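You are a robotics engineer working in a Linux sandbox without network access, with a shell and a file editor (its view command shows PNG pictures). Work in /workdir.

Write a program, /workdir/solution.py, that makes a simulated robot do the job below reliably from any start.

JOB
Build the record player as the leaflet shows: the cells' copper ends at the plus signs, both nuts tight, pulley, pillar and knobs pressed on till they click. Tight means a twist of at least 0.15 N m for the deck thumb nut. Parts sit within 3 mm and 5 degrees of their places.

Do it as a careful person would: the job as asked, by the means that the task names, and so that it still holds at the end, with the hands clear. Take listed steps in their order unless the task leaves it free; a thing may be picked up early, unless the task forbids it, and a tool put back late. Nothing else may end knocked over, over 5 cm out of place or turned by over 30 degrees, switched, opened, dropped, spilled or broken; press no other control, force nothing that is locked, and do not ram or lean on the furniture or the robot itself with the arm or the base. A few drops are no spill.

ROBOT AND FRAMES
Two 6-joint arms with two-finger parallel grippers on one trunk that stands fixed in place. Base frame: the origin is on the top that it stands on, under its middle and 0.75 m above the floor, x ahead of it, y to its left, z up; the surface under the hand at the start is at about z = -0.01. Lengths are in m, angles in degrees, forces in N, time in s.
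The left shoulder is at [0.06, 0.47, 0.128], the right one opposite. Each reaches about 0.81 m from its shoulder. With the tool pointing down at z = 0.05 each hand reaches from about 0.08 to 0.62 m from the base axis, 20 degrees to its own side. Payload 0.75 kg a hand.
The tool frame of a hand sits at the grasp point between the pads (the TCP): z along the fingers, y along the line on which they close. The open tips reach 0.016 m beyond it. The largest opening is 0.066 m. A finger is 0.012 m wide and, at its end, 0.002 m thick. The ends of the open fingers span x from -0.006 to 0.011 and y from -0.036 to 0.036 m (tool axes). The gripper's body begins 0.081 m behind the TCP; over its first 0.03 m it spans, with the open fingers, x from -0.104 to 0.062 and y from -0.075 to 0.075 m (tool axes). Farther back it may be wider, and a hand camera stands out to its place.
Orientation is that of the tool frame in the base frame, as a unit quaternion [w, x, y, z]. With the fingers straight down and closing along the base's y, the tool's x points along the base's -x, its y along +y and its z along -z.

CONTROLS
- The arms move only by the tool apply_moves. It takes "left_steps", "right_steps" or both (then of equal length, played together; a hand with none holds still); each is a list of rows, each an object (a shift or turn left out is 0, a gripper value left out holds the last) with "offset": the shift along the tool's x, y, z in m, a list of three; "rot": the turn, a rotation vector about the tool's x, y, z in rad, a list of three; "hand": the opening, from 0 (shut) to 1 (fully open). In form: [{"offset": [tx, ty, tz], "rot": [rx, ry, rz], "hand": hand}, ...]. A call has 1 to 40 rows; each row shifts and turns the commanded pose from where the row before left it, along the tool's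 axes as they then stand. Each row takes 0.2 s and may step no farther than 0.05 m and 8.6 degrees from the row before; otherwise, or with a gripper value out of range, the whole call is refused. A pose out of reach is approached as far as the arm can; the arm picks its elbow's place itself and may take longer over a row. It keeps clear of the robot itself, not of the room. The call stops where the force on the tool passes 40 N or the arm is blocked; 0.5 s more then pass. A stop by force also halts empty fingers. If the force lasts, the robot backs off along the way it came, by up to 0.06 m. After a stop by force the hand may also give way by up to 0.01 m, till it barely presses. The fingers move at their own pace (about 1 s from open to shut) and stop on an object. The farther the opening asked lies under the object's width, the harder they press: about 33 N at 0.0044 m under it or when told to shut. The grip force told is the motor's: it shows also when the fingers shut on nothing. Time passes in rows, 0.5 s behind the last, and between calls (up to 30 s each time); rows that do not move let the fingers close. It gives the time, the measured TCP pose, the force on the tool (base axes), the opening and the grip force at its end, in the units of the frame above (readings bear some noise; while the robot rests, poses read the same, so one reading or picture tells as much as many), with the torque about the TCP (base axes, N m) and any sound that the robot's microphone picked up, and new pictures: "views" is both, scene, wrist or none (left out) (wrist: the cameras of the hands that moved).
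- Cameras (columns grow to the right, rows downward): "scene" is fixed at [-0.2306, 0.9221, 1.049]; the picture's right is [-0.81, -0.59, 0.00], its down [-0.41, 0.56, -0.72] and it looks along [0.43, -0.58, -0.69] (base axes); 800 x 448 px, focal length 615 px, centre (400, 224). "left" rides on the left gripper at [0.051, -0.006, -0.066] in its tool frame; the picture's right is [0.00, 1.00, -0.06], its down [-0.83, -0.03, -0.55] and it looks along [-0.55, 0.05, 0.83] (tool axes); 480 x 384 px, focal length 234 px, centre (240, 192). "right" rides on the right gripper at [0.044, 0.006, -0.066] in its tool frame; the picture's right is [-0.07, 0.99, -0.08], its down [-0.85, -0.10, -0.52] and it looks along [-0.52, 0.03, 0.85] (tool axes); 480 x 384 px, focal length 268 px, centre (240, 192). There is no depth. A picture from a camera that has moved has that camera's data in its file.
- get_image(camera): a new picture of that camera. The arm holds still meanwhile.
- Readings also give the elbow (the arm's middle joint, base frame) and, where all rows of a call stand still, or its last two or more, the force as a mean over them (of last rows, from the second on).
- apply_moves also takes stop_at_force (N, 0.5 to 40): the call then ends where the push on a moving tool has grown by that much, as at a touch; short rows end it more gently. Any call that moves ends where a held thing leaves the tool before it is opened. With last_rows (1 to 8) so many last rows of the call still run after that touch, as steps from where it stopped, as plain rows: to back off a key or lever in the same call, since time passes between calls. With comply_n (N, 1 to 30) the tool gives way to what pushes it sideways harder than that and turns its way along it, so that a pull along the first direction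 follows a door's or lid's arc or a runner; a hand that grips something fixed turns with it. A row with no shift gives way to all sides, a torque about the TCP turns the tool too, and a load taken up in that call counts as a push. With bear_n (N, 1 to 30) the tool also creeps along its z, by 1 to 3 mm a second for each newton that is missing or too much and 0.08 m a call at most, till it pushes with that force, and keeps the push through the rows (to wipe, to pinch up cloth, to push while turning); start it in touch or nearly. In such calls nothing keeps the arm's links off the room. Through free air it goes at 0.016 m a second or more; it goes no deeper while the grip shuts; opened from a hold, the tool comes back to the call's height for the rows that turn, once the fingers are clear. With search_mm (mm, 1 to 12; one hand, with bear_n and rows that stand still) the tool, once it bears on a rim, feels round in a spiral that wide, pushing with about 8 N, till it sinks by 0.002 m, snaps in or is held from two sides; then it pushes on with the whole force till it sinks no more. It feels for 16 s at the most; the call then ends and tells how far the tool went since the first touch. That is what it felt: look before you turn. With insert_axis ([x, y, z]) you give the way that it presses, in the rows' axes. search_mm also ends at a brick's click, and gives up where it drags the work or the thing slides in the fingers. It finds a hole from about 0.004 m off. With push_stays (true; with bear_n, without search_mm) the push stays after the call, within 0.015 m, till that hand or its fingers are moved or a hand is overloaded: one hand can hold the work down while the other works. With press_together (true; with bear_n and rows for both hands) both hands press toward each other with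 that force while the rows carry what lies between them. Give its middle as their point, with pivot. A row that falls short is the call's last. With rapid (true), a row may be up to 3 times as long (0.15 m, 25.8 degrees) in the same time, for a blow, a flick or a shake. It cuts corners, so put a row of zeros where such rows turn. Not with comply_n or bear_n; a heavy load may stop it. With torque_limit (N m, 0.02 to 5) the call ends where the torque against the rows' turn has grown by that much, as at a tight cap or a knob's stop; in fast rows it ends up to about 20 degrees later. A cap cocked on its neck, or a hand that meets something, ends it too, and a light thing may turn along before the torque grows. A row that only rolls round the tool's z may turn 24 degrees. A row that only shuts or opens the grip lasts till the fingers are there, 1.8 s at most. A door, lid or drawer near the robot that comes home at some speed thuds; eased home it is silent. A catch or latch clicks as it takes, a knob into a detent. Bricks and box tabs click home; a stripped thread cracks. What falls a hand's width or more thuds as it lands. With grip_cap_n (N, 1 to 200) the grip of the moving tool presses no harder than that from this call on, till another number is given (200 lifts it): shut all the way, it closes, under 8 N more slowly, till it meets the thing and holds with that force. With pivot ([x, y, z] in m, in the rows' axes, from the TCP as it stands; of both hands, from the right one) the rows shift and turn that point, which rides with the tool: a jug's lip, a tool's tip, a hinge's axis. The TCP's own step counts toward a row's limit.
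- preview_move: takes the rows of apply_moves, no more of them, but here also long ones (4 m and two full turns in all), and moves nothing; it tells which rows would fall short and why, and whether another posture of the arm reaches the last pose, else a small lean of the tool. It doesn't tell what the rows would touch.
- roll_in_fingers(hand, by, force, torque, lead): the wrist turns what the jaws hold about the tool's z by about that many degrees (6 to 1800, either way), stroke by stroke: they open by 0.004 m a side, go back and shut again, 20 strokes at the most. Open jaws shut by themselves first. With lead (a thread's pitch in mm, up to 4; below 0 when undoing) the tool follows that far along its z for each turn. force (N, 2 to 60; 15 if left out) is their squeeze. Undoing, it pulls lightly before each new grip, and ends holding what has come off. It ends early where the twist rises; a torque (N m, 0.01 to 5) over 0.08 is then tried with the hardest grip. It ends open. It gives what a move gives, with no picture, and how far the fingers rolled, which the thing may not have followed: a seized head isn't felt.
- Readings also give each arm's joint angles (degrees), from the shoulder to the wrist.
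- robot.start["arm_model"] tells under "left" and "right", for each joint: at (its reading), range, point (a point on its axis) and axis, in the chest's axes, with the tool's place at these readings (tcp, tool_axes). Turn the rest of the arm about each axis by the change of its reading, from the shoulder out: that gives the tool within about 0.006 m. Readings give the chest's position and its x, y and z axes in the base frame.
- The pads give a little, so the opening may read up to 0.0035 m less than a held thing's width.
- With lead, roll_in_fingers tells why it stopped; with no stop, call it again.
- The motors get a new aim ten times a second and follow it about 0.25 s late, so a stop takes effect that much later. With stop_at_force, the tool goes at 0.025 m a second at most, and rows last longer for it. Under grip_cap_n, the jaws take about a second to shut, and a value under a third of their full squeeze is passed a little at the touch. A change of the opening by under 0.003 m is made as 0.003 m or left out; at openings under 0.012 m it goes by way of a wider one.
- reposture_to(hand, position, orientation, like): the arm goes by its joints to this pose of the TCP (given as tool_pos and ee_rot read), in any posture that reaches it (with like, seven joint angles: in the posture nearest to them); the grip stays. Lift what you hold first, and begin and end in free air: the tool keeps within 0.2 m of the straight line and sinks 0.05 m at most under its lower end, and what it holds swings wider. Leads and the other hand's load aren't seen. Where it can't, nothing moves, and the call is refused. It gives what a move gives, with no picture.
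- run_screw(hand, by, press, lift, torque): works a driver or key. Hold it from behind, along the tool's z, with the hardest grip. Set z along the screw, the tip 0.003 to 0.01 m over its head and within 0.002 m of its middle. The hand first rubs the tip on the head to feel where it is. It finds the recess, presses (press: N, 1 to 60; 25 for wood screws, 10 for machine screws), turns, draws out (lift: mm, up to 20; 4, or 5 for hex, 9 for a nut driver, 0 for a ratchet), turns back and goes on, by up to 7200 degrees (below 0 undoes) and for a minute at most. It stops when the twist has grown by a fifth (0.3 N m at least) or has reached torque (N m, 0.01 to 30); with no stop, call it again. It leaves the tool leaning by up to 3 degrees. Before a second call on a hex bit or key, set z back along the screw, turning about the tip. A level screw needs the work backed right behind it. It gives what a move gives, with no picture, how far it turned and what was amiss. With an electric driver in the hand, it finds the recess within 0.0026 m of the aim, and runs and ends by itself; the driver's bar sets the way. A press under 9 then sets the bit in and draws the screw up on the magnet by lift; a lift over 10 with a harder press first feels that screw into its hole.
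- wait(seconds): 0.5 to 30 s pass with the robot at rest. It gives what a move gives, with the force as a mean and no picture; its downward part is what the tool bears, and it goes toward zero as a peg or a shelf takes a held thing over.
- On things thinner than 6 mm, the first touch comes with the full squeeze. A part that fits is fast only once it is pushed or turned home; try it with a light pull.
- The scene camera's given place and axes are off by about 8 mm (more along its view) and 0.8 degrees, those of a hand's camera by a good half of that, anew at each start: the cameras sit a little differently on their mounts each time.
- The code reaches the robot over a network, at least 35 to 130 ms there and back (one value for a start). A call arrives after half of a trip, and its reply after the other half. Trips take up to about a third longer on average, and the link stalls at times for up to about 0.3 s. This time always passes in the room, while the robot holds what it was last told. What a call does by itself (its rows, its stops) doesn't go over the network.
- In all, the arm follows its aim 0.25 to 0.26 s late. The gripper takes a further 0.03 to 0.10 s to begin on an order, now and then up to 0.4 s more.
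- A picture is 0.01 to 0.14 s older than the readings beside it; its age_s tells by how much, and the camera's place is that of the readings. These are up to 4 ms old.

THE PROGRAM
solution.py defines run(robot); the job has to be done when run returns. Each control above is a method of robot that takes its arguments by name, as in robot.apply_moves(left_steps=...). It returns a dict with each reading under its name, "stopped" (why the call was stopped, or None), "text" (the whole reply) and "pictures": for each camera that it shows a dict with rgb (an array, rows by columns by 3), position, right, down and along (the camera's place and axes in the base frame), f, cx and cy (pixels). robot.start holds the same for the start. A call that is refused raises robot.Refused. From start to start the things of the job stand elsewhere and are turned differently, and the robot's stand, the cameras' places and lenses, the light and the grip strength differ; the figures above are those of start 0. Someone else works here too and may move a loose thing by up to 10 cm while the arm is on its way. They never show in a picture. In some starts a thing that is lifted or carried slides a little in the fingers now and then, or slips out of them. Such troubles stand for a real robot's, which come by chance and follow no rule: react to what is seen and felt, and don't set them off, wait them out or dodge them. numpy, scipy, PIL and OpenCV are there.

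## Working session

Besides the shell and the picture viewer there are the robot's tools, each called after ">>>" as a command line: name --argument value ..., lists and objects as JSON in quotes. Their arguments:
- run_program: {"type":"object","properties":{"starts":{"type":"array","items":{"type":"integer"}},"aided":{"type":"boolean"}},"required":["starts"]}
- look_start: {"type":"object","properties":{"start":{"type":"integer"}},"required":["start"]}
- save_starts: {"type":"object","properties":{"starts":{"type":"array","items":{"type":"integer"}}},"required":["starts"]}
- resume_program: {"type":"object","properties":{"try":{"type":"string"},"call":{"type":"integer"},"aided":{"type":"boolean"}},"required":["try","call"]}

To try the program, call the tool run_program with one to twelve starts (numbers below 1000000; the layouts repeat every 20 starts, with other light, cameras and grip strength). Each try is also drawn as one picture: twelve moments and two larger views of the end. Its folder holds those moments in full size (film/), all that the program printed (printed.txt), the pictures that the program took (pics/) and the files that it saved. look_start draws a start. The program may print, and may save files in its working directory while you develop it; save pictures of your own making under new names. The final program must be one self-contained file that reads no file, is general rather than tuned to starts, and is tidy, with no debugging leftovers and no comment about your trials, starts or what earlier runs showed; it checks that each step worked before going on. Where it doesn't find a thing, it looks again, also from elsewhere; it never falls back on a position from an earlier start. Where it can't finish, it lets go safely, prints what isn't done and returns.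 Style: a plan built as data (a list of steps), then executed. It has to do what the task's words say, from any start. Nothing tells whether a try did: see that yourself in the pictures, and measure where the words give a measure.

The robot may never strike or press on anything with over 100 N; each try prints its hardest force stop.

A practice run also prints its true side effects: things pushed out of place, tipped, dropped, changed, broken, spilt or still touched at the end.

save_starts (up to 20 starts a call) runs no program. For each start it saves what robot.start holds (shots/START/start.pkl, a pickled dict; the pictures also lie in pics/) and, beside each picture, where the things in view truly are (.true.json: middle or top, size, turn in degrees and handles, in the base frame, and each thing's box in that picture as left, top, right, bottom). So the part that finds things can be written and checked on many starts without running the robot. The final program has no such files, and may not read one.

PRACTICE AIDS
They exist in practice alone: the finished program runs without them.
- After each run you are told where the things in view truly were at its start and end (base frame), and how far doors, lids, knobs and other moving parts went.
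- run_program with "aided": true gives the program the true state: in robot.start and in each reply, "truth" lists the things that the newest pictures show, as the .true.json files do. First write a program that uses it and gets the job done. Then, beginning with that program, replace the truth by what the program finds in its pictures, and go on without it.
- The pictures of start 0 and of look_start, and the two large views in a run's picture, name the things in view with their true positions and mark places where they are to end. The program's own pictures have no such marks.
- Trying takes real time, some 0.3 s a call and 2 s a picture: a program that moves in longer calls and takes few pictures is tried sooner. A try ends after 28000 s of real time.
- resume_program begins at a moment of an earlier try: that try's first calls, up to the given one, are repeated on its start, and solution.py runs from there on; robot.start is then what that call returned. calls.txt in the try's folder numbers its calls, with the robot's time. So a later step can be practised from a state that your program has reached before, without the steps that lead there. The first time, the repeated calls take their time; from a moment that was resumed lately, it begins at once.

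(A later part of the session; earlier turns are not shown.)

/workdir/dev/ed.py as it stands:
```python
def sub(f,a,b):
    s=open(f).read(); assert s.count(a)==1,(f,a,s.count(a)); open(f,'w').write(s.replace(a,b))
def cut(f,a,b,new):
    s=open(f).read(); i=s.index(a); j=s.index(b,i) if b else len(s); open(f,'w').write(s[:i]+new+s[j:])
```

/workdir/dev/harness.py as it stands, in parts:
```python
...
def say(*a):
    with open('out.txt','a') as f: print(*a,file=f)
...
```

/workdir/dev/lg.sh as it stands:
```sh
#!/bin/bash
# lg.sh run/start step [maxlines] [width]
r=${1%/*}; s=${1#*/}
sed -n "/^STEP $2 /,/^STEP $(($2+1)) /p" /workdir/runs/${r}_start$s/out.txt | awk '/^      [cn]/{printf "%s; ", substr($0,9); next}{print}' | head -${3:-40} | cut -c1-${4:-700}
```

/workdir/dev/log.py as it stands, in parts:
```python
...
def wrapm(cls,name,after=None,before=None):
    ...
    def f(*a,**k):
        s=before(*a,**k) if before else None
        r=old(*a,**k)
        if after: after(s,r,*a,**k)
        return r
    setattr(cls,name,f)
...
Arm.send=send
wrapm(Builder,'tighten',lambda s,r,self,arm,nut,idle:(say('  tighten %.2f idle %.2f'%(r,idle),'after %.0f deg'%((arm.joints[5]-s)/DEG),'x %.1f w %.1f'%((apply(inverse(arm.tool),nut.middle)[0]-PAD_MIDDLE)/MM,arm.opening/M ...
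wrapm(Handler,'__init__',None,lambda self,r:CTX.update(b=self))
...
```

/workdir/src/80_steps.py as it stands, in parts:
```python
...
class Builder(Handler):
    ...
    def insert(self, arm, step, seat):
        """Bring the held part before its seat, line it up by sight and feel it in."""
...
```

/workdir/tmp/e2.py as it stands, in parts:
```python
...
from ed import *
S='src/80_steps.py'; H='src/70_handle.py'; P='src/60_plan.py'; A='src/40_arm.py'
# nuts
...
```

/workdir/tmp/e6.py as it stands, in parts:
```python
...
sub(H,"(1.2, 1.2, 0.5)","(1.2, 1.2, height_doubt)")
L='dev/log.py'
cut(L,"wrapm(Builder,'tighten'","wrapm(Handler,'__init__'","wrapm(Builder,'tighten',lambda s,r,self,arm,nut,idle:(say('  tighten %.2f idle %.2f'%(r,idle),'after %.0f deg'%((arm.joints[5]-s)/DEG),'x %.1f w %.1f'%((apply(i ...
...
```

>>> run_program --starts '[21,22,23,24,26,29,31,32,34,36]' --aided true

```text
start 21: the program crashed; ended at 670 s after 385 calls; force stops 0; side effects: player nut1 is still touched; picture: runs/024_start21/film.png
truly, at the start (base frame, m): record player case middle [0.36, -0.003, 0.032], turned -101.0 degrees; turntable motor middle [0.148, -0.153, 0.027], turned -103.0 degrees; small loudspeaker middle [0.135, -0.229, 0.015], turned -103.0 degrees; baby cell middle [0.136, 0.177, 0.003], turned -40.0 degrees; baby cell middle [0.128, 0.102, 0.003], turned 74.0 degrees; deck plate middle [0.377, 0.273, 0.026], turned 168.0 degrees; idler wheel middle [0.215, -0.222, 0.007], turned -103.0 degrees; turntable platter middle [0.321, -0.241, 0.014], turned 120.0 degrees; tone arm middle [0.238, 0.007, 0.011], turned 167.0 degrees; counterweight middle [0.32, 0.167, 0.011], turned 167.0 degrees; deck thumb nut middle [0.282, -0.368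, 0.008], turned 71.0 degrees; deck thumb nut middle [0.316, -0.377, 0.008], turned -98.0 degrees; motor pulley middle [0.224, -0.161, 0.008], turned -103.0 degrees; tone arm pillar middle [0.224, -0.289, 0.021], turned -172.0 degrees; push-on control cap middle [0.091, -0.354, 0.01], turned -34.0 degrees; push-on control cap middle [0.215, -0.372, 0.01], turned -97.0 degrees
truly, at the end (base frame, m): record player case middle [0.359, -0.002, 0.032], turned -101.0 degrees; deck plate middle [0.359, -0.001, 0.062], turned -101.0 degrees; idler wheel middle [0.215, -0.222, 0.007], turned -103.0 degrees; turntable platter middle [0.321, -0.241, 0.014], turned 120.0 degrees; tone arm middle [0.238, 0.007, 0.011], turned 167.0 degrees; deck thumb nut middle [0.26, -0.101, 0.062], turned 40.0 degrees; deck thumb nut middle [0.316, -0.377, 0.008], turned -98.0 degrees; motor pulley middle [0.224, -0.161, 0.008], turned -103.0 degrees; tone arm pillar middle [0.224, -0.289, 0.021], turned -172.0 degrees; push-on control cap middle [0.091, -0.354, 0.01], turned -34.0 degrees; push-on control cap middle [0.215, -0.372, 0.01], turned -97.0 degrees; grey project board middle [0.311, 0.005, 0.002], turned -103.0 degrees; record player leaflet middle [0.586, -0.095, 0.123], turned -104.0 degrees
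solution.py:1661: RuntimeWarning: invalid value encountered in sqrt
  excess = norm(wrist[:2]) - np.sqrt(reach ** 2 - wrist[2] ** 2)
Traceback (most recent call last):
  File "solution.py", line 2318, in run
    _run(Tap(robot)); say('END',CTX['n'],'t',CTX['t'],'cpu %d'%time.process_time())
    ~~~~^^^^^^^^^^^^
  File "solution.py", line 2195, in run
    builder.carry_out(left[0])
    ~~~~~~~~~~~~~~~~~^^^^^^^^^
  File "solution.py", line 2257, in f
    r=old(*a,**k)
  File "solution.py", line 1987, in carry_out
    home = step.fit not in (CLICK, THREAD) and rise < 1.8 * MM or finish(step, part)
                                                                  ~~~~~~^^^^^^^^^^^^
  File "solution.py", line 2157, in screw_down
    twist = self.tighten(arm, nut, arm.joints_for(tools[-1])[5], np.median(idle_twists), twist > TIGHT / 2)
  File "solution.py", line 2258, in f
    if after: after(s,r,*a,**k)
              ~~~~~^^^^^^^^^^^^
TypeError: <lambda>() takes 6 positional arguments but 8 were given

start 22: the program crashed; ended at 685 s after 401 calls; force stops 0; side effects: player nut2 is still touched; picture: runs/024_start22/film.png
truly, at the start (base frame, m): record player case middle [0.424, -0.004, 0.04], turned -89.0 degrees; turntable motor middle [0.224, -0.202, 0.035], turned -90.0 degrees; small loudspeaker middle [0.252, -0.465, 0.011], turned 66.0 degrees; baby cell middle [0.228, 0.137, 0.022], turned 2.0 degrees; baby cell middle [0.154, 0.075, 0.016], turned 7.0 degrees; deck plate middle [0.359, 0.28, 0.034], turned 180.0 degrees; idler wheel middle [0.307, -0.257, 0.014], turned -90.0 degrees; turntable platter middle [0.439, -0.295, 0.021], turned 59.0 degrees; tone arm middle [0.279, -0.02, 0.018], turned 180.0 degrees; counterweight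 middle [0.187, 0.021, 0.017], turned 31.0 degrees; deck thumb nut middle [0.47, -0.402, 0.015], turned -107.0 degrees; deck thumb nut middle [0.321, -0.416, 0.015], turned 88.0 degrees; motor pulley middle [0.303, -0.193, 0.015], turned -90.0 degrees; tone arm pillar middle [0.348, -0.293, 0.02], turned 31.0 degrees; push-on control cap middle [0.28, -0.298, 0.017], turned -104.0 degrees; push-on control cap middle [0.4, -0.386, 0.017], turned 60.0 degrees
truly, at the end (base frame, m): record player case middle [0.424, -0.004, 0.04], turned -89.0 degrees; turntable motor middle [0.491, -0.062, 0.045], turned -80.0 degrees; deck plate middle [0.423, -0.003, 0.071], turned -89.0 degrees; idler wheel middle [0.308, -0.257, 0.014], turned -90.0 degrees; turntable platter middle [0.439, -0.295, 0.021], turned 59.0 degrees; tone arm middle [0.279, -0.02, 0.018], turned 180.0 degrees; counterweight middle [0.187, 0.021, 0.017], turned 31.0 degrees; deck thumb nut middle [0.346, -0.126, 0.066], turned 22.0 degrees; motor pulley middle [0.303, -0.193, 0.015], turned -90.0 degrees; tone arm pillar middle [0.348, -0.293, 0.02], turned 31.0 degrees; push-on control cap middle [0.28, -0.298, 0.017], turned -104.0 degrees; grey project board middle [0.353, -0.006, 0.009], turned -90.0 degrees; record player leaflet middle [0.646, -0.008, 0.13], turned -90.0 degrees
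Traceback (most recent call last):
  File "solution.py", line 2318, in run
    _run(Tap(robot)); say('END',CTX['n'],'t',CTX['t'],'cpu %d'%time.process_time())
    ~~~~^^^^^^^^^^^^
  File "solution.py", line 2195, in run
    builder.carry_out(left[0])
    ~~~~~~~~~~~~~~~~~^^^^^^^^^
  File "solution.py", line 2257, in f
    r=old(*a,**k)
  File "solution.py", line 1987, in carry_out
    home = step.fit not in (CLICK, THREAD) and rise < 1.8 * MM or finish(step, part)
                                                                  ~~~~~~^^^^^^^^^^^^
  File "solution.py", line 2157, in screw_down
    twist = self.tighten(arm, nut, arm.joints_for(tools[-1])[5], np.median(idle_twists), twist > TIGHT / 2)
  File "solution.py", line 2258, in f
    if after: after(s,r,*a,**k)
              ~~~~~^^^^^^^^^^^^
TypeError: <lambda>() takes 6 positional arguments but 8 were given

start 23: the program crashed; ended at 707 s after 413 calls; force stops 0; side effects: player nut1 is still touched; picture: runs/024_start23/film.png
truly, at the start (base frame, m): record player case middle [0.391, 0.032, 0.037], turned -81.0 degrees; turntable motor middle [0.188, -0.149, 0.032], turned -92.0 degrees; small loudspeaker middle [0.095, -0.253, 0.008], turned -69.0 degrees; baby cell middle [0.101, 0.108, 0.007], turned -62.0 degrees; baby cell middle [0.206, 0.056, 0.019], turned 88.0 degrees; deck plate middle [0.35, 0.303, 0.03], turned -174.0 degrees; idler wheel middle [0.268, -0.205, 0.011], turned -92.0 degrees; turntable platter middle [0.388, -0.246, 0.018], turned 123.0 degrees; tone arm middle [0.248, 0.025, 0.015], turned 178.0 degrees; counterweight middle [0.137, 0.107, 0.002], turned -116.0 degrees; deck thumb nut middle [0.328, -0.37, 0.012], turned 92.0 degrees; deck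 thumb nut middle [0.448, -0.35, 0.012], turned -161.0 degrees; motor pulley middle [0.265, -0.143, 0.012], turned -92.0 degrees; tone arm pillar middle [0.265, -0.272, 0.029], turned 108.0 degrees; push-on control cap middle [0.197, -0.336, 0.014], turned -74.0 degrees; push-on control cap middle [0.279, -0.359, 0.014], turned -123.0 degrees
truly, at the end (base frame, m): record player case middle [0.391, 0.032, 0.037], turned -81.0 degrees; turntable motor middle [0.462, -0.016, 0.041], turned -123.0 degrees; deck plate middle [0.39, 0.033, 0.067], turned -81.0 degrees; idler wheel middle [0.268, -0.205, 0.011], turned -92.0 degrees; turntable platter middle [0.388, -0.247, 0.018], turned 123.0 degrees; tone arm middle [0.248, 0.025, 0.015], turned 178.0 degrees; counterweight middle [0.137, 0.107, 0.002], turned -116.0 degrees; deck thumb nut middle [0.331, -0.095, 0.061], turned 6.0 degrees; deck thumb nut middle [0.448, -0.35, 0.012], turned -161.0 degrees; motor pulley middle [0.265, -0.143, 0.012], turned -92.0 degrees; tone arm pillar middle [0.265, -0.272, 0.029], turned 108.0 degrees; push-on control cap middle [0.197, -0.336, 0.014], turned -74.0 degrees; push-on control cap middle [0.279, -0.36, 0.014], turned -123.0 degrees; grey project board middle [0.32, 0.037, 0.007], turned -92.0 degrees; record player leaflet middle [0.613, 0.01, 0.128], turned -92.0 degrees
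Traceback (most recent call last):
  File "solution.py", line 2318, in run
    _run(Tap(robot)); say('END',CTX['n'],'t',CTX['t'],'cpu %d'%time.process_time())
    ~~~~^^^^^^^^^^^^
  File "solution.py", line 2195, in run
    builder.carry_out(left[0])
    ~~~~~~~~~~~~~~~~~^^^^^^^^^
  File "solution.py", line 2257, in f
    r=old(*a,**k)
  File "solution.py", line 1987, in carry_out
    home = step.fit not in (CLICK, THREAD) and rise < 1.8 * MM or finish(step, part)
                                                                  ~~~~~~^^^^^^^^^^^^
  File "solution.py", line 2157, in screw_down
    twist = self.tighten(arm, nut, arm.joints_for(tools[-1])[5], np.median(idle_twists), twist > TIGHT / 2)
  File "solution.py", line 2258, in f
    if after: after(s,r,*a,**k)
              ~~~~~^^^^^^^^^^^^
TypeError: <lambda>() takes 6 positional arguments but 8 were given

start 24: the program crashed; ended at 810 s after 448 calls; force stops 0; side effects: player nut1 is still touched; picture: runs/024_start24/film.png
truly, at the start (base frame, m): record player case middle [0.426, 0.004, 0.039], turned -94.0 degrees; turntable motor middle [0.236, -0.163, 0.034], turned -91.0 degrees; small loudspeaker middle [0.169, -0.372, 0.011], turned -69.0 degrees; baby cell middle [0.248, 0.12, 0.021], turned 89.0 degrees; baby cell middle [0.248, 0.04, 0.021], turned 89.0 degrees; deck plate middle [0.372, 0.315, 0.033], turned 4.0 degrees; idler wheel middle [0.316, -0.216, 0.014], turned -91.0 degrees; turntable platter middle [0.438, -0.259, 0.021], turned -41.0 degrees; tone arm middle [0.175, 0.105, 0.006], turned 4.0 degrees; counterweight middle [0.233, -0.054, 0.017], turned -91.0 degrees; deck thumb nut middle [0.347, -0.348, 0.015], turned 84.0 degrees; deck thumb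 nut middle [0.424, -0.426, 0.003], turned -49.0 degrees; motor pulley middle [0.312, -0.155, 0.015], turned -91.0 degrees; tone arm pillar middle [0.316, -0.282, 0.031], turned 18.0 degrees; push-on control cap middle [0.238, -0.312, 0.017], turned 75.0 degrees; push-on control cap middle [0.468, -0.432, 0.005], turned 179.0 degrees
truly, at the end (base frame, m): record player case middle [0.426, 0.004, 0.039], turned -94.0 degrees; turntable motor middle [0.485, -0.058, 0.044], turned -135.0 degrees; deck plate middle [0.426, 0.005, 0.069], turned -94.0 degrees; idler wheel middle [0.317, -0.216, 0.014], turned -91.0 degrees; turntable platter middle [0.439, -0.259, 0.021], turned -41.0 degrees; tone arm middle [0.175, 0.105, 0.006], turned 4.0 degrees; counterweight middle [0.233, -0.053, 0.017], turned -91.0 degrees; deck thumb nut middle [0.342, -0.106, 0.064], turned -34.0 degrees; deck thumb nut middle [0.424, -0.426, 0.003], turned -49.0 degrees; motor pulley middle [0.312, -0.154, 0.015], turned -91.0 degrees; tone arm pillar middle [0.316, -0.282, 0.031], turned 18.0 degrees; push-on control cap middle [0.238, -0.312, 0.017], turned 75.0 degrees; push-on control cap middle [0.468, -0.432, 0.005], turned 179.0 degrees; grey project board middle [0.361, 0.025, 0.009], turned -91.0 degrees; record player leaflet middle [0.654, -0.007, 0.13], turned -91.0 degrees
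Traceback (most recent call last):
  File "solution.py", line 2318, in run
    _run(Tap(robot)); say('END',CTX['n'],'t',CTX['t'],'cpu %d'%time.process_time())
    ~~~~^^^^^^^^^^^^
  File "solution.py", line 2195, in run
    builder.carry_out(left[0])
    ~~~~~~~~~~~~~~~~~^^^^^^^^^
  File "solution.py", line 2257, in f
    r=old(*a,**k)
  File "solution.py", line 1987, in carry_out
    home = step.fit not in (CLICK, THREAD) and rise < 1.8 * MM or finish(step, part)
                                                                  ~~~~~~^^^^^^^^^^^^
  File "solution.py", line 2157, in screw_down
    twist = self.tighten(arm, nut, arm.joints_for(tools[-1])[5], np.median(idle_twists), twist > TIGHT / 2)
  File "solution.py", line 2258, in f
    if after: after(s,r,*a,**k)
              ~~~~~^^^^^^^^^^^^
TypeError: <lambda>() takes 6 positional arguments but 8 were given

start 26: the program crashed; ended at 756 s after 429 calls; force stops 1, the hardest at 40 N; side effects: player nut1 is still touched; picture: runs/024_start26/film.png
truly, at the start (base frame, m): record player case middle [0.426, -0.029, 0.041], turned -80.0 degrees; turntable motor middle [0.286, -0.246, 0.036], turned -80.0 degrees; small loudspeaker middle [0.23, -0.406, 0.013], turned -66.0 degrees; baby cell middle [0.104, 0.151, 0.012], turned 49.0 degrees; baby cell middle [0.211, -0.055, 0.023], turned -70.0 degrees; deck plate middle [0.322, 0.242, 0.035], turned -167.0 degrees; idler wheel middle [0.374, -0.283, 0.016], turned -80.0 degrees; turntable platter middle [0.51, -0.26, 0.023], turned 49.0 degrees; tone arm middle [0.306, -0.065, 0.02], turned -170.0 degrees; counterweight middle [0.166, -0.079, 0.008], turned -30.0 degrees; deck thumb nut middle [0.433, -0.41, 0.017],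 turned 99.0 degrees; deck thumb nut middle [0.618, -0.376, 0.011], turned 142.0 degrees; motor pulley middle [0.358, -0.223, 0.017], turned -80.0 degrees; tone arm pillar middle [0.386, -0.348, 0.033], turned -80.0 degrees; push-on control cap middle [0.311, -0.473, 0.007], turned -39.0 degrees; push-on control cap middle [0.569, -0.376, 0.019], turned 148.0 degrees
truly, at the end (base frame, m): record player case middle [0.426, -0.029, 0.041], turned -80.0 degrees; deck plate middle [0.425, -0.029, 0.071], turned -80.0 degrees; idler wheel middle [0.374, -0.283, 0.016], turned -80.0 degrees; turntable platter middle [0.51, -0.26, 0.023], turned 49.0 degrees; tone arm middle [0.306, -0.065, 0.02], turned -170.0 degrees; counterweight middle [0.166, -0.079, 0.008], turned -30.0 degrees; deck thumb nut middle [0.371, -0.156, 0.067], turned -128.0 degrees; deck thumb nut middle [0.618, -0.376, 0.011], turned 141.0 degrees; motor pulley middle [0.358, -0.223, 0.017], turned -80.0 degrees; tone arm pillar middle [0.386, -0.348, 0.033], turned -80.0 degrees; push-on control cap middle [0.311, -0.473, 0.007], turned -39.0 degrees; grey project board middle [0.373, -0.039, 0.011], turned -80.0 degrees; record player leaflet middle [0.657, 0.018, 0.132], turned -79.0 degrees
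Traceback (most recent call last):
  File "solution.py", line 2318, in run
    _run(Tap(robot)); say('END',CTX['n'],'t',CTX['t'],'cpu %d'%time.process_time())
    ~~~~^^^^^^^^^^^^
  File "solution.py", line 2195, in run
    builder.carry_out(left[0])
    ~~~~~~~~~~~~~~~~~^^^^^^^^^
  File "solution.py", line 2257, in f
    r=old(*a,**k)
  File "solution.py", line 1987, in carry_out
    home = step.fit not in (CLICK, THREAD) and rise < 1.8 * MM or finish(step, part)
                                                                  ~~~~~~^^^^^^^^^^^^
  File "solution.py", line 2157, in screw_down
    twist = self.tighten(arm, nut, arm.joints_for(tools[-1])[5], np.median(idle_twists), twist > TIGHT / 2)
  File "solution.py", line 2258, in f
    if after: after(s,r,*a,**k)
              ~~~~~^^^^^^^^^^^^
TypeError: <lambda>() takes 6 positional arguments but 8 were given

start 29: the program crashed; ended at 915 s after 479 calls; force stops 0; side effects: player nut1 is still touched; picture: runs/024_start29/film.png
truly, at the start (base frame, m): record player case middle [0.37, -0.013, 0.04], turned -105.0 degrees; turntable motor middle [0.153, -0.147, 0.035], turned -103.0 degrees; small loudspeaker middle [0.033, -0.327, 0.012], turned -42.0 degrees; baby cell middle [0.194, 0.133, 0.022], turned -78.0 degrees; baby cell middle [0.108, 0.073, 0.011], turned 109.0 degrees; deck plate middle [0.392, 0.294, 0.034], turned 165.0 degrees; idler wheel middle [0.219, -0.216, 0.015], turned -103.0 degrees; turntable platter middle [0.333, -0.243, 0.022], turned -109.0 degrees; tone arm middle [0.244, 0.012, 0.019], turned 167.0 degrees; counterweight middle [0.201, 0.021, 0.019], turned 36.0 degrees; deck thumb nut middle [0.226, -0.382, 0.016], turned 179.0 degrees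; deck thumb nut middle [0.357, -0.38, 0.016], turned 0.0 degrees; motor pulley middle [0.229, -0.155, 0.016], turned -103.0 degrees; tone arm pillar middle [0.204, -0.281, 0.032], turned -103.0 degrees; push-on control cap middle [0.169, -0.395, 0.006], turned -24.0 degrees; push-on control cap middle [0.368, -0.441, 0.006], turned -114.0 degrees
truly, at the end (base frame, m): record player case middle [0.37, -0.014, 0.04], turned -105.0 degrees; turntable motor middle [0.416, -0.086, 0.045], turned -104.0 degrees; deck plate middle [0.37, -0.013, 0.07], turned -105.0 degrees; idler wheel middle [0.219, -0.217, 0.015], turned -103.0 degrees; turntable platter middle [0.333, -0.243, 0.022], turned -109.0 degrees; tone arm middle [0.244, 0.012, 0.019], turned 167.0 degrees; counterweight middle [0.198, 0.019, 0.018], turned 36.0 degrees; deck thumb nut middle [0.266, -0.106, 0.064], turned -42.0 degrees; motor pulley middle [0.229, -0.155, 0.016], turned -103.0 degrees; tone arm pillar middle [0.204, -0.281, 0.032], turned -103.0 degrees; push-on control cap middle [0.169, -0.395, 0.006], turned -24.0 degrees; grey project board middle [0.316, 0.01, 0.01], turned -103.0 degrees; record player leaflet middle [0.581, -0.105, 0.131], turned -103.0 degrees
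Traceback (most recent call last):
  File "solution.py", line 2318, in run
    _run(Tap(robot)); say('END',CTX['n'],'t',CTX['t'],'cpu %d'%time.process_time())
    ~~~~^^^^^^^^^^^^
  File "solution.py", line 2195, in run
    builder.carry_out(left[0])
    ~~~~~~~~~~~~~~~~~^^^^^^^^^
  File "solution.py", line 2257, in f
    r=old(*a,**k)
  File "solution.py", line 1987, in carry_out
    home = step.fit not in (CLICK, THREAD) and rise < 1.8 * MM or finish(step, part)
                                                                  ~~~~~~^^^^^^^^^^^^
  File "solution.py", line 2157, in screw_down
    twist = self.tighten(arm, nut, arm.joints_for(tools[-1])[5], np.median(idle_twists), twist > TIGHT / 2)
  File "solution.py", line 2258, in f
    if after: after(s,r,*a,**k)
              ~~~~~^^^^^^^^^^^^
TypeError: <lambda>() takes 6 positional arguments but 8 were given

start 31: the program crashed; ended at 680 s after 401 calls; force stops 0; side effects: player nut2 is still touched; picture: runs/024_start31/film.png
truly, at the start (base frame, m): record player case middle [0.41, 0.043, 0.034], turned -96.0 degrees; turntable motor middle [0.2, -0.139, 0.029], turned -98.0 degrees; small loudspeaker middle [0.125, -0.217, 0.006], turned -109.0 degrees; baby cell middle [0.147, 0.124, 0.004], turned 138.0 degrees; baby cell middle [0.148, 0.075, 0.004], turned 61.0 degrees; deck plate middle [0.396, 0.318, 0.028], turned 172.0 degrees; idler wheel middle [0.267, -0.225, 0.008], turned -104.0 degrees; turntable platter middle [0.398, -0.208, 0.016], turned -75.0 degrees; tone arm middle [0.278, 0.033, 0.012], turned 172.0 degrees; counterweight middle [0.291, 0.149, 0.012], turned 17.0 degrees; deck thumb nut middle [0.315, -0.397, -0.002], turned -51.0 degrees;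 deck thumb nut middle [0.455, -0.362, 0.009], turned 113.0 degrees; motor pulley middle [0.279, -0.14, 0.009], turned -98.0 degrees; tone arm pillar middle [0.293, -0.263, 0.023], turned 153.0 degrees; push-on control cap middle [0.15, -0.353, 0.011], turned 36.0 degrees; push-on control cap middle [0.273, -0.338, 0.011], turned 100.0 degrees
truly, at the end (base frame, m): record player case middle [0.41, 0.043, 0.034], turned -96.0 degrees; deck plate middle [0.41, 0.044, 0.065], turned -95.0 degrees; idler wheel middle [0.267, -0.225, 0.008], turned -104.0 degrees; turntable platter middle [0.398, -0.208, 0.016], turned -75.0 degrees; tone arm middle [0.278, 0.033, 0.012], turned 172.0 degrees; counterweight middle [0.291, 0.149, 0.012], turned 17.0 degrees; deck thumb nut middle [0.315, -0.397, -0.002], turned -51.0 degrees; deck thumb nut middle [0.318, -0.068, 0.061], turned -124.0 degrees; motor pulley middle [0.279, -0.14, 0.009], turned -98.0 degrees; tone arm pillar middle [0.293, -0.263, 0.023], turned 153.0 degrees; push-on control cap middle [0.15, -0.352, 0.011], turned 36.0 degrees; push-on control cap middle [0.273, -0.338, 0.011], turned 100.0 degrees; grey project board middle [0.352, 0.038, 0.003], turned -98.0 degrees; record player leaflet middle [0.642, -0.002, 0.124], turned -98.0 degrees
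Traceback (most recent call last):
  File "solution.py", line 2318, in run
    _run(Tap(robot)); say('END',CTX['n'],'t',CTX['t'],'cpu %d'%time.process_time())
    ~~~~^^^^^^^^^^^^
  File "solution.py", line 2195, in run
    builder.carry_out(left[0])
    ~~~~~~~~~~~~~~~~~^^^^^^^^^
  File "solution.py", line 2257, in f
    r=old(*a,**k)
  File "solution.py", line 1987, in carry_out
    home = step.fit not in (CLICK, THREAD) and rise < 1.8 * MM or finish(step, part)
                                                                  ~~~~~~^^^^^^^^^^^^
  File "solution.py", line 2157, in screw_down
    twist = self.tighten(arm, nut, arm.joints_for(tools[-1])[5], np.median(idle_twists), twist > TIGHT / 2)
  File "solution.py", line 2258, in f
    if after: after(s,r,*a,**k)
              ~~~~~^^^^^^^^^^^^
TypeError: <lambda>() takes 6 positional arguments but 8 were given

start 32: the program crashed; ended at 709 s after 407 calls; force stops 0; side effects: player nut1 is still touched; picture: runs/024_start32/film.png
truly, at the start (base frame, m): record player case middle [0.416, 0.002, 0.037], turned -92.0 degrees; turntable motor middle [0.232, -0.179, 0.032], turned -92.0 degrees; small loudspeaker middle [0.196, -0.301, 0.02], turned -113.0 degrees; baby cell middle [0.166, 0.143, 0.008], turned -85.0 degrees; baby cell middle [0.201, 0.028, 0.019], turned 22.0 degrees; deck plate middle [0.378, 0.287, 0.031], turned -177.0 degrees; idler wheel middle [0.31, -0.234, 0.012], turned -92.0 degrees; turntable platter middle [0.455, -0.248, 0.019], turned -93.0 degrees; tone arm middle [0.291, -0.007, 0.016], turned 178.0 degrees; counterweight middle [0.146, 0.065, 0.004], turned -36.0 degrees; deck thumb nut middle [0.377, -0.381, 0.013], turned -67.0 degrees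; deck thumb nut middle [0.425, -0.433, 0.002], turned -91.0 degrees; motor pulley middle [0.307, -0.173, 0.013], turned -92.0 degrees; tone arm pillar middle [0.282, -0.291, 0.026], turned -160.0 degrees; push-on control cap middle [0.263, -0.418, 0.006], turned -18.0 degrees; push-on control cap middle [0.331, -0.417, 0.003], turned 65.0 degrees
truly, at the end (base frame, m): record player case middle [0.417, 0.002, 0.037], turned -92.0 degrees; turntable motor middle [0.477, -0.058, 0.042], turned -108.0 degrees; deck plate middle [0.417, 0.002, 0.066], turned -92.0 degrees; idler wheel middle [0.31, -0.234, 0.012], turned -92.0 degrees; turntable platter middle [0.455, -0.248, 0.019], turned -93.0 degrees; tone arm middle [0.291, -0.007, 0.016], turned 178.0 degrees; counterweight middle [0.146, 0.065, 0.004], turned -36.0 degrees; deck thumb nut middle [0.335, -0.11, 0.061], turned -150.0 degrees; motor pulley middle [0.308, -0.173, 0.013], turned -92.0 degrees; tone arm pillar middle [0.283, -0.291, 0.026], turned -160.0 degrees; push-on control cap middle [0.263, -0.418, 0.006], turned -18.0 degrees; push-on control cap middle [0.331, -0.417, 0.003], turned 65.0 degrees; grey project board middle [0.362, 0.004, 0.007], turned -92.0 degrees; record player leaflet middle [0.648, -0.056, 0.129], turned -92.0 degrees
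Traceback (most recent call last):
  File "solution.py", line 2318, in run
    _run(Tap(robot)); say('END',CTX['n'],'t',CTX['t'],'cpu %d'%time.process_time())
    ~~~~^^^^^^^^^^^^
  File "solution.py", line 2195, in run
    builder.carry_out(left[0])
    ~~~~~~~~~~~~~~~~~^^^^^^^^^
  File "solution.py", line 2257, in f
    r=old(*a,**k)
  File "solution.py", line 1987, in carry_out
    home = step.fit not in (CLICK, THREAD) and rise < 1.8 * MM or finish(step, part)
                                                                  ~~~~~~^^^^^^^^^^^^
  File "solution.py", line 2157, in screw_down
    twist = self.tighten(arm, nut, arm.joints_for(tools[-1])[5], np.median(idle_twists), twist > TIGHT / 2)
  File "solution.py", line 2258, in f
    if after: after(s,r,*a,**k)
              ~~~~~^^^^^^^^^^^^
TypeError: <lambda>() takes 6 positional arguments but 8 were given

start 34: the program crashed; ended at 702 s after 389 calls; force stops 0; side effects: player nut1 is still touched; picture: runs/024_start34/film.png
truly, at the start (base frame, m): record player case middle [0.327, 0.038, 0.036], turned -104.0 degrees; turntable motor middle [0.098, -0.107, 0.032], turned -104.0 degrees; small loudspeaker middle [0.088, -0.19, 0.019], turned 40.0 degrees; baby cell middle [0.047, 0.19, 0.006], turned 63.0 degrees; baby cell middle [0.16, 0.096, 0.018], turned 76.0 degrees; deck plate middle [0.36, 0.309, 0.03], turned 176.0 degrees; idler wheel middle [0.166, -0.181, 0.01], turned -104.0 degrees; turntable platter middle [0.271, -0.211, 0.018], turned -14.0 degrees; tone arm middle [0.196, 0.056, 0.014], turned 166.0 degrees; counterweight middle [0.121, 0.005, 0.014], turned -104.0 degrees; deck thumb nut middle [0.171, -0.289, 0.011], turned 32.0 degrees; deck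 thumb nut middle [0.294, -0.348, 0.011], turned 21.0 degrees; motor pulley middle [0.177, -0.117, 0.011], turned -104.0 degrees; tone arm pillar middle [0.154, -0.223, 0.025], turned -78.0 degrees; push-on control cap middle [0.035, -0.207, 0.013], turned -23.0 degrees; push-on control cap middle [0.2, -0.381, 0.001], turned 103.0 degrees
truly, at the end (base frame, m): record player case middle [0.327, 0.039, 0.036], turned -104.0 degrees; turntable motor middle [0.375, -0.037, 0.041], turned 161.0 degrees; deck plate middle [0.326, 0.039, 0.068], turned -104.0 degrees; idler wheel middle [0.166, -0.181, 0.01], turned -104.0 degrees; turntable platter middle [0.271, -0.211, 0.018], turned -14.0 degrees; tone arm middle [0.196, 0.056, 0.014], turned 166.0 degrees; counterweight middle [0.121, 0.005, 0.014], turned -104.0 degrees; deck thumb nut middle [0.218, -0.058, 0.063], turned -146.0 degrees; motor pulley middle [0.177, -0.117, 0.011], turned -104.0 degrees; tone arm pillar middle [0.154, -0.223, 0.025], turned -78.0 degrees; push-on control cap middle [0.035, -0.207, 0.013], turned -23.0 degrees; push-on control cap middle [0.2, -0.381, 0.001], turned 103.0 degrees; grey project board middle [0.271, 0.053, 0.005], turned -104.0 degrees; record player leaflet middle [0.555, -0.02, 0.126], turned -104.0 degrees
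solution.py:1661: RuntimeWarning: invalid value encountered in sqrt
  excess = norm(wrist[:2]) - np.sqrt(reach ** 2 - wrist[2] ** 2)
Traceback (most recent call last):
  File "solution.py", line 2318, in run
    _run(Tap(robot)); say('END',CTX['n'],'t',CTX['t'],'cpu %d'%time.process_time())
    ~~~~^^^^^^^^^^^^
  File "solution.py", line 2195, in run
    builder.carry_out(left[0])
    ~~~~~~~~~~~~~~~~~^^^^^^^^^
  File "solution.py", line 2257, in f
    r=old(*a,**k)
  File "solution.py", line 1987, in carry_out
    home = step.fit not in (CLICK, THREAD) and rise < 1.8 * MM or finish(step, part)
                                                                  ~~~~~~^^^^^^^^^^^^
  File "solution.py", line 2157, in screw_down
    twist = self.tighten(arm, nut, arm.joints_for(tools[-1])[5], np.median(idle_twists), twist > TIGHT / 2)
  File "solution.py", line 2258, in f
    if after: after(s,r,*a,**k)
              ~~~~~^^^^^^^^^^^^
TypeError: <lambda>() takes 6 positional arguments but 8 were given

start 36: the program crashed; ended at 690 s after 382 calls; force stops 0; side effects: player nut2 is still touched; picture: runs/024_start36/film.png
truly, at the start (base frame, m): record player case middle [0.402, 0.003, 0.037], turned -105.0 degrees; turntable motor middle [0.181, -0.135, 0.032], turned -100.0 degrees; small loudspeaker middle [0.066, -0.267, 0.008], turned 169.0 degrees; baby cell middle [0.253, 0.202, 0.019], turned 165.0 degrees; baby cell middle [0.12, 0.113, 0.007], turned -41.0 degrees; deck plate middle [0.382, 0.325, 0.03], turned 165.0 degrees; idler wheel middle [0.254, -0.202, 0.011], turned -100.0 degrees; turntable platter middle [0.363, -0.221, 0.018], turned -13.0 degrees; tone arm middle [0.264, 0.035, 0.015], turned 170.0 degrees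; counterweight middle [0.186, 0.075, 0.015], turned 161.0 degrees; deck thumb nut middle [0.339, -0.381, 0.012], turned 111.0 degrees; deck thumb nut middle [0.374, -0.354, 0.012], turned 119.0 degrees; motor pulley middle [0.26, -0.138, 0.012], turned -100.0 degrees; tone arm pillar middle [0.264, -0.263, 0.019], turned -10.0 degrees; push-on control cap middle [0.178, -0.376, 0.002], turned 140.0 degrees; push-on control cap middle [0.428, -0.423, 0.002], turned 25.0 degrees
truly, at the end (base frame, m): record player case middle [0.401, 0.003, 0.037], turned -105.0 degrees; turntable motor middle [0.448, -0.072, 0.042], turned -175.0 degrees; deck plate middle [0.401, 0.004, 0.068], turned -105.0 degrees; idler wheel middle [0.254, -0.202, 0.011], turned -100.0 degrees; turntable platter middle [0.363, -0.221, 0.018], turned -13.0 degrees; tone arm middle [0.265, 0.035, 0.015], turned 170.0 degrees; counterweight middle [0.183, 0.077, 0.014], turned 161.0 degrees; deck thumb nut middle [0.339, -0.381, 0.012], turned 111.0 degrees; deck thumb nut middle [0.293, -0.091, 0.065], turned -89.0 degrees; motor pulley middle [0.26, -0.138, 0.012], turned -100.0 degrees; tone arm pillar middle [0.265, -0.261, 0.019], turned 33.0 degrees; push-on control cap middle [0.178, -0.376, 0.002], turned 140.0 degrees; push-on control cap middle [0.428, -0.423, 0.002], turned 25.0 degrees; grey project board middle [0.339, 0.037, 0.006], turned -100.0 degrees; record player leaflet middle [0.628, -0.012, 0.127], turned -100.0 degrees
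Traceback (most recent call last):
  File "solution.py", line 2318, in run
    _run(Tap(robot)); say('END',CTX['n'],'t',CTX['t'],'cpu %d'%time.process_time())
    ~~~~^^^^^^^^^^^^
  File "solution.py", line 2195, in run
    builder.carry_out(left[0])
    ~~~~~~~~~~~~~~~~~^^^^^^^^^
  File "solution.py", line 2257, in f
    r=old(*a,**k)
  File "solution.py", line 1987, in carry_out
    home = step.fit not in (CLICK, THREAD) and rise < 1.8 * MM or finish(step, part)
                                                                  ~~~~~~^^^^^^^^^^^^
  File "solution.py", line 2157, in screw_down
    twist = self.tighten(arm, nut, arm.joints_for(tools[-1])[5], np.median(idle_twists), twist > TIGHT / 2)
  File "solution.py", line 2258, in f
    if after: after(s,r,*a,**k)
              ~~~~~^^^^^^^^^^^^
TypeError: <lambda>() takes 6 positional arguments but 8 were given
```

```bash
cd /workdir; python3 - <<'EOF'
import sys; sys.path.insert(0,'dev')
from ed import *
sub('dev/log.py','lambda s,r,self,arm,nut,idle:','lambda s,r,self,arm,nut,last,idle,*a:')
sub('dev/log.py','''        s=before(*a,**k) if before else None
        r=old(*a,**k)
        if after: after(s,r,*a,**k)
''','''        s=None
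        try: s=before(*a,**k) if before else None
        except Exception as e: say('HOOK',name,repr(e))
        r=old(*a,**k)
        try: after and after(s,r,*a,**k)
        except Exception as e: say('HOOK',name,repr(e))
''')
sub('src/60_plan.py','np.sqrt(reach ** 2 - wrist[2] ** 2)','np.sqrt(max(reach ** 2 - wrist[2] ** 2, 0.2 ** 2))')
EOF
python3 dev/brief.py 024
for s in 21 22 23 24 26 29 31 32 34 36; do echo -n "$s: "; grep -E "^ +(n roll|follow)" runs/024_start$s/out.txt | awk '/follow/{n=0;o=""} /roll/{n++; o=o" "substr($5,2)} END{print n, o}' | cut -c1-260; done
```

```text
[21] 1:p5,moto 0.37 mv0 t0#49
[22] 3:cell 0.74 mv1 t74#61
[23] 
[24] 0:!out of the right arm's reach | 1:FAIL motor 0.01#47,seek True [23.2 -74.9 0.5]#51
[26] 2:the force on the tool passed its limit at 40  | 4:deck 0.29 mv0 t0#76
[29] 0:!out of the right arm's reach,!out of the right arm's reach,seek True [-0.2 0.0 -0.1]#46,!out of the right arm's reach | 1:!the motor is not where it was,FAIL motor 0.01#64,seek True [-32.3 -47.7 0.0]#68,FAIL motor 0.25#75,seek True [0.5 0.5 -0.5]#79,moto 0.36 mv0 t0#81
[31] 4:deck 0.32 mv1 t0#76
[32] 
[34] 1:FAIL motor 0.21#49,seek True [-0.1 0.2 -0.3]#53,moto 0.30 mv1 t0#55
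[36] 4:deck 0.34 mv1 t0#76
21: 20  0.10 .19 .15 .11 .08 .13 .15 .12 .12 .13 .08 .10 .10 .14 .10 .11 .11 .10 .13 .10
22: 54  .11 .12 .12 .09 .13 .11 .12 .12 .15 .11 .13 .03 .04 .11 .07 .08 .06 .06 .08 .07 .08 .09 .06 .07 .06 .07 .08 .09 .07 .07 .07 .09 .08 .03 .07 .07 .04 .08 .08 .06 .06 .09 .15 .04 .10 .11 .10 .11 .14 .11 .14 .14 .10 .08
23: 54  .14 .14 .15 .14 .12 .12 .12 .18 .14 .13 .15 .17 .16 .13 .14 .15 .07 .11 .09 .13 .11 .08 .11 .12 .16 .08 .12 .12 .09 .16 .11 .14 .11 .16 .11 .10 .12 .09 .11 .13 .15 .17 .15 .13 .15 .15 .14 .17 .12 .11 .16 .15 .17 .17
24: 54  .15 .11 .12 .16 .13 .14 .11 .13 .15 .16 .14 .13 .16 .11 .16 .15 .14 .13 .09 .09 .11 .08 .04 .09 .12 .07 .09 .11 .10 .15 .08 .13 .11 .09 .15 .15 .09 .16 .12 .14 .08 .12 .12 .12 .12 .14 .12 .13 .14 .13 .14 .13 .11 .17
26: 54  .10 .10 .16 .14 .14 .12 .13 .14 .15 .14 .17 .13 .13 .09 .12 .11 .10 .12 .11 .08 .12 .10 .07 .09 .09 .08 .11 .06 .07 .08 .09 .09 .12 .09 .10 .12 .08 .12 .08 .12 .15 .11 .16 .12 .15 .10 .11 .11 .17 .13 .14 .17 .13 .10
29: 54  .12 .17 .16 .16 .15 .14 .15 .16 .19 .16 .12 .13 .14 .10 .13 .15 .17 .13 .16 .15 .10 .13 .15 .08 .07 .12 .07 .06 .09 .02 .11 .09 .08 .10 .09 .04 .12 .12 .09 .09 .09 .13 .11 .10 .15 .12 .14 .10 .16 .11 .17 .14 .16 .14
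31: 54  .12 .12 .10 .09 .14 .11 .05 .11 .10 .12 .07 .05 .10 .09 .11 .09 .07 .12 .08 .11 .08 .14 .08 .13 .08 .07 .12 .09 .08 .10 .11 .14 .13 .12 .08 .11 .10 .15 .14 .12 .13 .16 .14 .12 .19 .15 .14 .15 .09 .12 .09 .11 .13 .10
32: 54  .15 .14 .11 .11 .10 .13 .13 .12 .08 .09 .10 .10 .03 .07 .11 .10 .14 .05 .09 .05 .09 .11 .06 .11 .11 .09 .06 .08 .07 .11 .07 .10 .06 .12 .09 .09 .11 .12 .08 .13 .09 .12 .13 .09 .11 .13 .11 .15 .15 .14 .14 .06 .11 .13
34: 25  .10 .15 .16 .18 .13 .13 .20 .15 .13 .13 .14 .11 .16 .09 .15 .10 .14 .09 .08 .11 .13 .14 .10 .10 .11
36: 47  0.10 .12 .09 .11 .10 .08 .10 .08 .05 .09 .04 .05 .06 .06 .06 .11 .07 .05 .08 .09 .12 .11 .08 .10 .10 .09 .11 .10 .12 .10 .10 .10 .11 .07 .14 .13 .11 .09 .12 .14 .15 .10 .13 .13 .11 .12 .12
```

```bash
cd /workdir; bash dev/lg.sh 024_start29 0 30 150 2>/dev/null || cat dev/lg.sh; cat dev/mv.py | head -20; cat dev/show.py
```

```text
exec(open('/workdir/dev/core.py').read())
r=sys.argv[1].split('/'); M=records(f'/workdir/runs/{r[0]}_start{r[1]}/moves.pkl')
rb=FakeRobot(int(r[1])%20); A={h:Arm(rb,h) for h in HANDS}
if len(sys.argv)>2:
    for i in range(int(sys.argv[2]),int(sys.argv[3])):
        n,q0,a0,aims,q,F,T,o,s,k=M[i]
        a=A[n]; aim=aims[-1] if len(aims) else a0
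        print(i,n[0],len(aims),'q',np.round(q/DEG,1),'aim-q',np.round((aim+a.sag(q)-q)/DEG,1),'p',np.round(a.chain.tool(q)[:3,3]/MM,1),'F',np.round(F),'%.1f'%(o/MM))
else:
    for i,(n,q0,a0,aims,q,F,T,o,s,k) in enumerate(M):
        aim=aims[-1] if len(aims) else a0; d=(aim+A[n].sag(q)-q)/DEG
        if abs(d[:5]).max()>2.5: print(i,n[0],np.round(d,1),end='; ')
exec(open('/workdir/dev/core.py').read())
# usage: show.py cols size  run:pic[:kind] ...   (kind: crop on that part; "-" no overlay)
import functools
@functools.cache
def recs(r): return records(glob.glob(f'/workdir/runs/{r.split("/")[0]}_start{r.split("/")[1]}/views.pkl')[0])
def draw(spec,size):
    r,n,*k=spec.split(':'); R=recs(r)[int(n)]; v=as_view(R); v.rgb=(255*(v.rgb/255)**.7).astype(np.uint8); k=k[0] if k else ''
    items=[(nm,KN[nm].build(Shape(R['unit']/MM)),p) for nm,p in R['parts'] or []]
    if R['held']: items.insert(0,(R['held'],KN[R['held']].build(Shape(R['unit']/MM)),R['tool']@R['grip']))
    items.sort(key=lambda i:(not i[0].startswith(k.strip('-+') or '?'),norm(apply(i[2],i[1].middle)-R['tool'][:3,3])))
    it=[i[1:] for i in items]
    if k.endswith('+'): return cv2.putText(overlay(v,[i[1:] for i in items if i[0].startswith(k[:-1])][:1],k=size/384),spec,(3,14),0,.45,(0,255,255))
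    if k.strip('-'): it=it[:1]
    if k.strip('-'):
        im=overlay(v,it,size,pad=1.7,dots='-' not in k)
    else: im=overlay(v,it,k=size/384,dots='-' not in k)
    return cv2.putText(im,spec,(3,14),0,.45,(0,255,255))
if __name__=='__main__': mont([draw(s,int(sys.argv[2])) for s in sys.argv[3:]],int(sys.argv[1]),'/workdir/tmp/a.png')
```

```bash
cd /workdir; bash dev/lg.sh 024/29 0 30 150; bash dev/lg.sh 024/29 1 40 150;  bash dev/lg.sh 024/24 0 10 150; bash dev/lg.sh 024/26 2 20 250; python3 dev/mv.py 024/29; grep -n "out of reach" -r runs/024_start29/out.txt runs/024_start24/out.txt | head -3; python3 dev/show.py 4 280 024/29:74 024/29:75 024/34:48 024/34:49 024/26:75 024/26:76 024/31:75 024/31:76
```

```text
STEP 0 speaker in its ring call 78 t 164.2 real 0
  measure speaker  0.70 moved [0.0 -0.4 0.6] tilt 0 pic 37
   TEXT right hand out of reach, approached as far as the arm can: row 3 (row 3: the arm would meet the robot's body; short by 0.004 m and 7.0 degrees
>> speaker in its ring: out of the right arm's reach; looking again
  measure case  0.74 moved [0.1 0.3 0.3] tilt 0 pic 39
>> speaker in its ring: out of the right arm's reach; looking again
  measure case  0.73 moved [-0.4 -0.1 -0.3] tilt 0 pic 42
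  find_again speaker True moved [-0.2 0.0 -0.1] pic 46
  measure speaker  0.73 moved [0.2 -0.1 0.4] tilt 0 pic 48
>> speaker in its ring: out of the right arm's reach; looking again
  measure case  0.73 moved [0.1 -0.3 0.0] tilt 0 pic 50
  measure speaker  0.67 moved [-0.1 0.2 -0.1] tilt 0 pic 52
    follow [0.4 0.0 -0.2] 0.83 pic 53
  picked right lean 8 off [-0.2 0.0 -0.3] w 47.8/49.4 28N
    grip moved [0.0 -0.4 0.3] [-0.3 0.2 -0.0] pic 54
    sight case 0.67 [0.1 -0.1 -0.1]
    grip moved [-0.0 -0.1 0.1] [-0.0 -0.1 -0.0] pic 55
    sight case 0.74 [0.1 -0.3 0.0]
[-0.3 -0.4 1.8] 0 1; [-0.1 0.7 0.4] 0 -1; [0.4 -0.2 -4.3] 0 2;   IN pecks 1 at [0.4 -0.2 -4.3] lean 8
[0.4 -0.2 -4.8] 0 4; [0.4 -0.3 -4.7] +3 10;   bore 7.0  went 0.4 left 5.1 F 10
[0.4 -0.2 -4.7] 0 4;     sight case 0.70 [-0.3 0.5 -0.3]
  measure speaker  0.69 moved [0.0 0.2 0.2] tilt 0 pic 57
  rise 1.5
  truth speaker [70.6 -19.3 24.2] tilt 0 yaw -87.0 case [0.37, -0.013] -105.0
>> Done: speaker in its ring
STEP 1 motor in its ring call 142 t 346.4 real 168
STEP 1 motor in its ring call 142 t 346.4 real 168
  measure motor  0.47 moved [0.1 -0.2 -0.1] tilt 0 pic 59
>> motor in its ring: the motor is not where it was; looking again
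  measure case  0.73 moved [0.3 0.1 0.5] tilt 0 pic 62
  measure motor FAILED 0.01 moved [0.0 0.0 0.0] tilt 0 pic 64
  find_again motor True moved [-32.3 -47.7 0.0] pic 68
  measure motor  0.49 moved [0.4 -0.2 -0.5] tilt 0 pic 70
    follow [-0.4 -0.7 0.8] 0.67 pic 71
  picked right lean 0 off [-0.7 -0.0 -0.7] w 27.3/28.5 28N
    grip moved [-0.3 -0.4 -0.1] [-0.5 0.4 -0.0] pic 72
    sight case 0.65 [0.4 -0.4 -0.1]
    grip moved [0.0 -0.1 -0.1] [-0.0 0.5 -0.0] pic 73
    sight case 0.62 [-0.5 0.1 -0.2]
[0.3 -0.4 0.8] 0 -2; [0.4 0.8 0.6] 0 -1; [0.7 -0.4 -3.0] 0 -1; [-0.3 -0.1 -7.0] 0 2;   IN pecks 1 at [-0.3 -0.1 -7.0] lean 1
[-0.1 -0.4 -7.9] 0 5; [-0.0 -0.2 -7.9] 0 4; [0.1 -0.3 -8.1] +3 10;   bore 7.0  went 1.1 left 3.5 F 10
[0.3 -0.4 -8.1] 0 -1;     sight case 0.75 [0.2 0.6 -0.4]
  measure motor FAILED 0.25 moved [0.0 0.0 0.0] tilt 0 pic 75
  find_again motor True moved [0.5 0.5 -0.5] pic 79
    sight case 0.76 [0.1 -0.2 0.1]
  measure motor  0.36 moved [-0.5 -0.0 0.3] tilt 0 pic 81
  rise -0.4
  truth motor [62.0 65.7 36.9] tilt 0 yaw -104.0 case [0.37, -0.013] -105.0
>> Done: motor in its ring
STEP 2 first cell, copper end at the plus sign call 205 t 472.7 real 296
STEP 0 speaker in its ring call 78 t 163.8 real 0
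   TEXT right hand out of reach, approached as far as the arm can: row 31 (row 31: the arm would meet the robot's body; short by 0.006 m and 0.0 degre
>> speaker in its ring: out of the right arm's reach; looking again
  measure case  0.72 moved [0.2 0.3 -0.2] tilt 0 pic 38
  measure speaker  0.62 moved [-0.2 0.2 -0.1] tilt 0 pic 40
    follow [-0.1 -0.6 0.0] 0.85 pic 41
  picked right lean 8 off [-1.6 -0.0 -0.9] w 47.7/49.2 27N
    grip moved [0.5 -0.1 0.2] [-0.1 -0.2 -0.0] pic 42
    sight case 0.58 [-0.1 -0.2 0.1]
    grip moved [0.0 0.0 0.1] [0.1 -0.3 0.0] pic 43
STEP 2 first cell, copper end at the plus sign call 142 t 299.6 real 172
  measure cell  0.73 moved [0.1 -0.1 0.6] tilt 90 pic 51
    follow [0.2 0.0 0.5] 0.79 pic 52
  picked left lean 14 off [0.8 0.0 0.5] w 23.0/24.5 33N
    grip moved [0.1 0.1 -0.2] [-0.0 -0.4 -0.1] pic 53
    sight case 0.50 [0.0 0.1 0.2]
    grip moved [0.2 0.0 -0.1] [0.1 0.1 0.2] pic 54
    sight case 0.54 [0.1 0.2 -0.1]
[1.5 1.2 1.4] 0 -1; [0.7 -0.1 2.6] 0 -5; [0.3 0.5 -0.0] 0 2; [-0.1 0.2 -1.4] 0 1;   IN pecks 1 at [-0.1 0.2 -1.4] lean 14
[-0.1 -0.0 -2.4] 0 2; [0.3 -0.3 -2.7] 0 4; [0.3 -0.4 -3.6] +4 4; [0.5 -0.5 -3.6] 1 7; [0.6 -0.5 -3.6] +6 10; [0.6 -0.6 -3.6] +3 10; [0.6 -0.6 -3.6] +3 12; [0.6 -0.6 -3.7] +3 15;   bore 14.0  went 2.3 left 8.2 F 15
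[0.7 -0.6 -3.6] 0 2;     sight case 0.63 [0.4 -0.1 0.0]
  measure cell  0.54 moved [1.3 -0.2 -0.8] tilt 90 pic 56
  rise 5.9
  truth cell [-60.3 36.5 29.7] tilt 9 yaw -80.0 case [0.427, -0.029] -80.0
    follow [-0.6 0.5 0.2] 0.62 pic 57
[0.4 -0.4 -1.5] 0 1; [1.2 -2.0 -1.4] 0 2; [-0.1 -1.5 -4.2] +2 1; [-1.0 -2.2 -7.9] 0 5; [-1.0 -2.5 -8.1] 0 8; [-0.4 -3.3 -8.1] +7 8; [-0.4 -3.5 -8.3] +7 11; [-0.5 -3.7 -8.4] +7 20; [-0.5 -3.5 -8.4] +7 20; [-0.6 -3.6 -8.4] +7 24; [-0.6 -3.6 -8.4] +5 28
   TEXT stopped in row 3 (left hand): the force on the tool passed its limit at 40 N (the readings are from after the stop)
  bore 30.0  went 7.5 left 3.1 F -1
    sight case 0.59 [-0.2 -0.2 0.0]
  measure cell  0.71 moved [-0.9 -0.2 -6.0] tilt 90 pic 59
42 r [ 35.3  -8.5   9.  -17.  -17.2 134.8]; 46 r [ 0.1  1.9  2.  -0.4 -3.1  1.4]; 55 r [  8.   -9.   10.2  -3.9 -12.3  87.4]; 155 l [-0.2  3.   1.6 -0.1 -0.  -0.4]; 156 l [-0.2  3.6  1.9 -0.2  0.1 -0.3]; 157 l [-0.2  3.9  2.1 -0.2  0.1 -0.3]; 158 l [-0.2  4.1  2.2 -0.2  0.2 -0.3]; 159 l [-0.2  4.4  2.3 -0.3  0.2 -0.3]; 160 l [-0.2  4.6  2.5 -0.3  0.2 -0.2]; 203 l [ 0.2  3.   1.6  0.  -0.1 -0.3]; 204 l [ 0.2  3.5  1.9  0.  -0.1 -0.3]; 205 l [ 0.2  3.8  2.1  0.  -0.1 -0.3]; 206 l [ 0.2  4.1  2.2  0.  -0.1 -0.3]; runs/024_start29/out.txt:3:   TEXT right hand out of reach, approached as far as the arm can: row 3 (row 3: the arm would meet the robot's body; short by 0.004 m and 7.0 degrees)
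runs/024_start24/out.txt:2:   TEXT right hand out of reach, approached as far as the arm can: row 31 (row 31: the arm would meet the robot's body; short by 0.006 m and 0.0 degrees)
```

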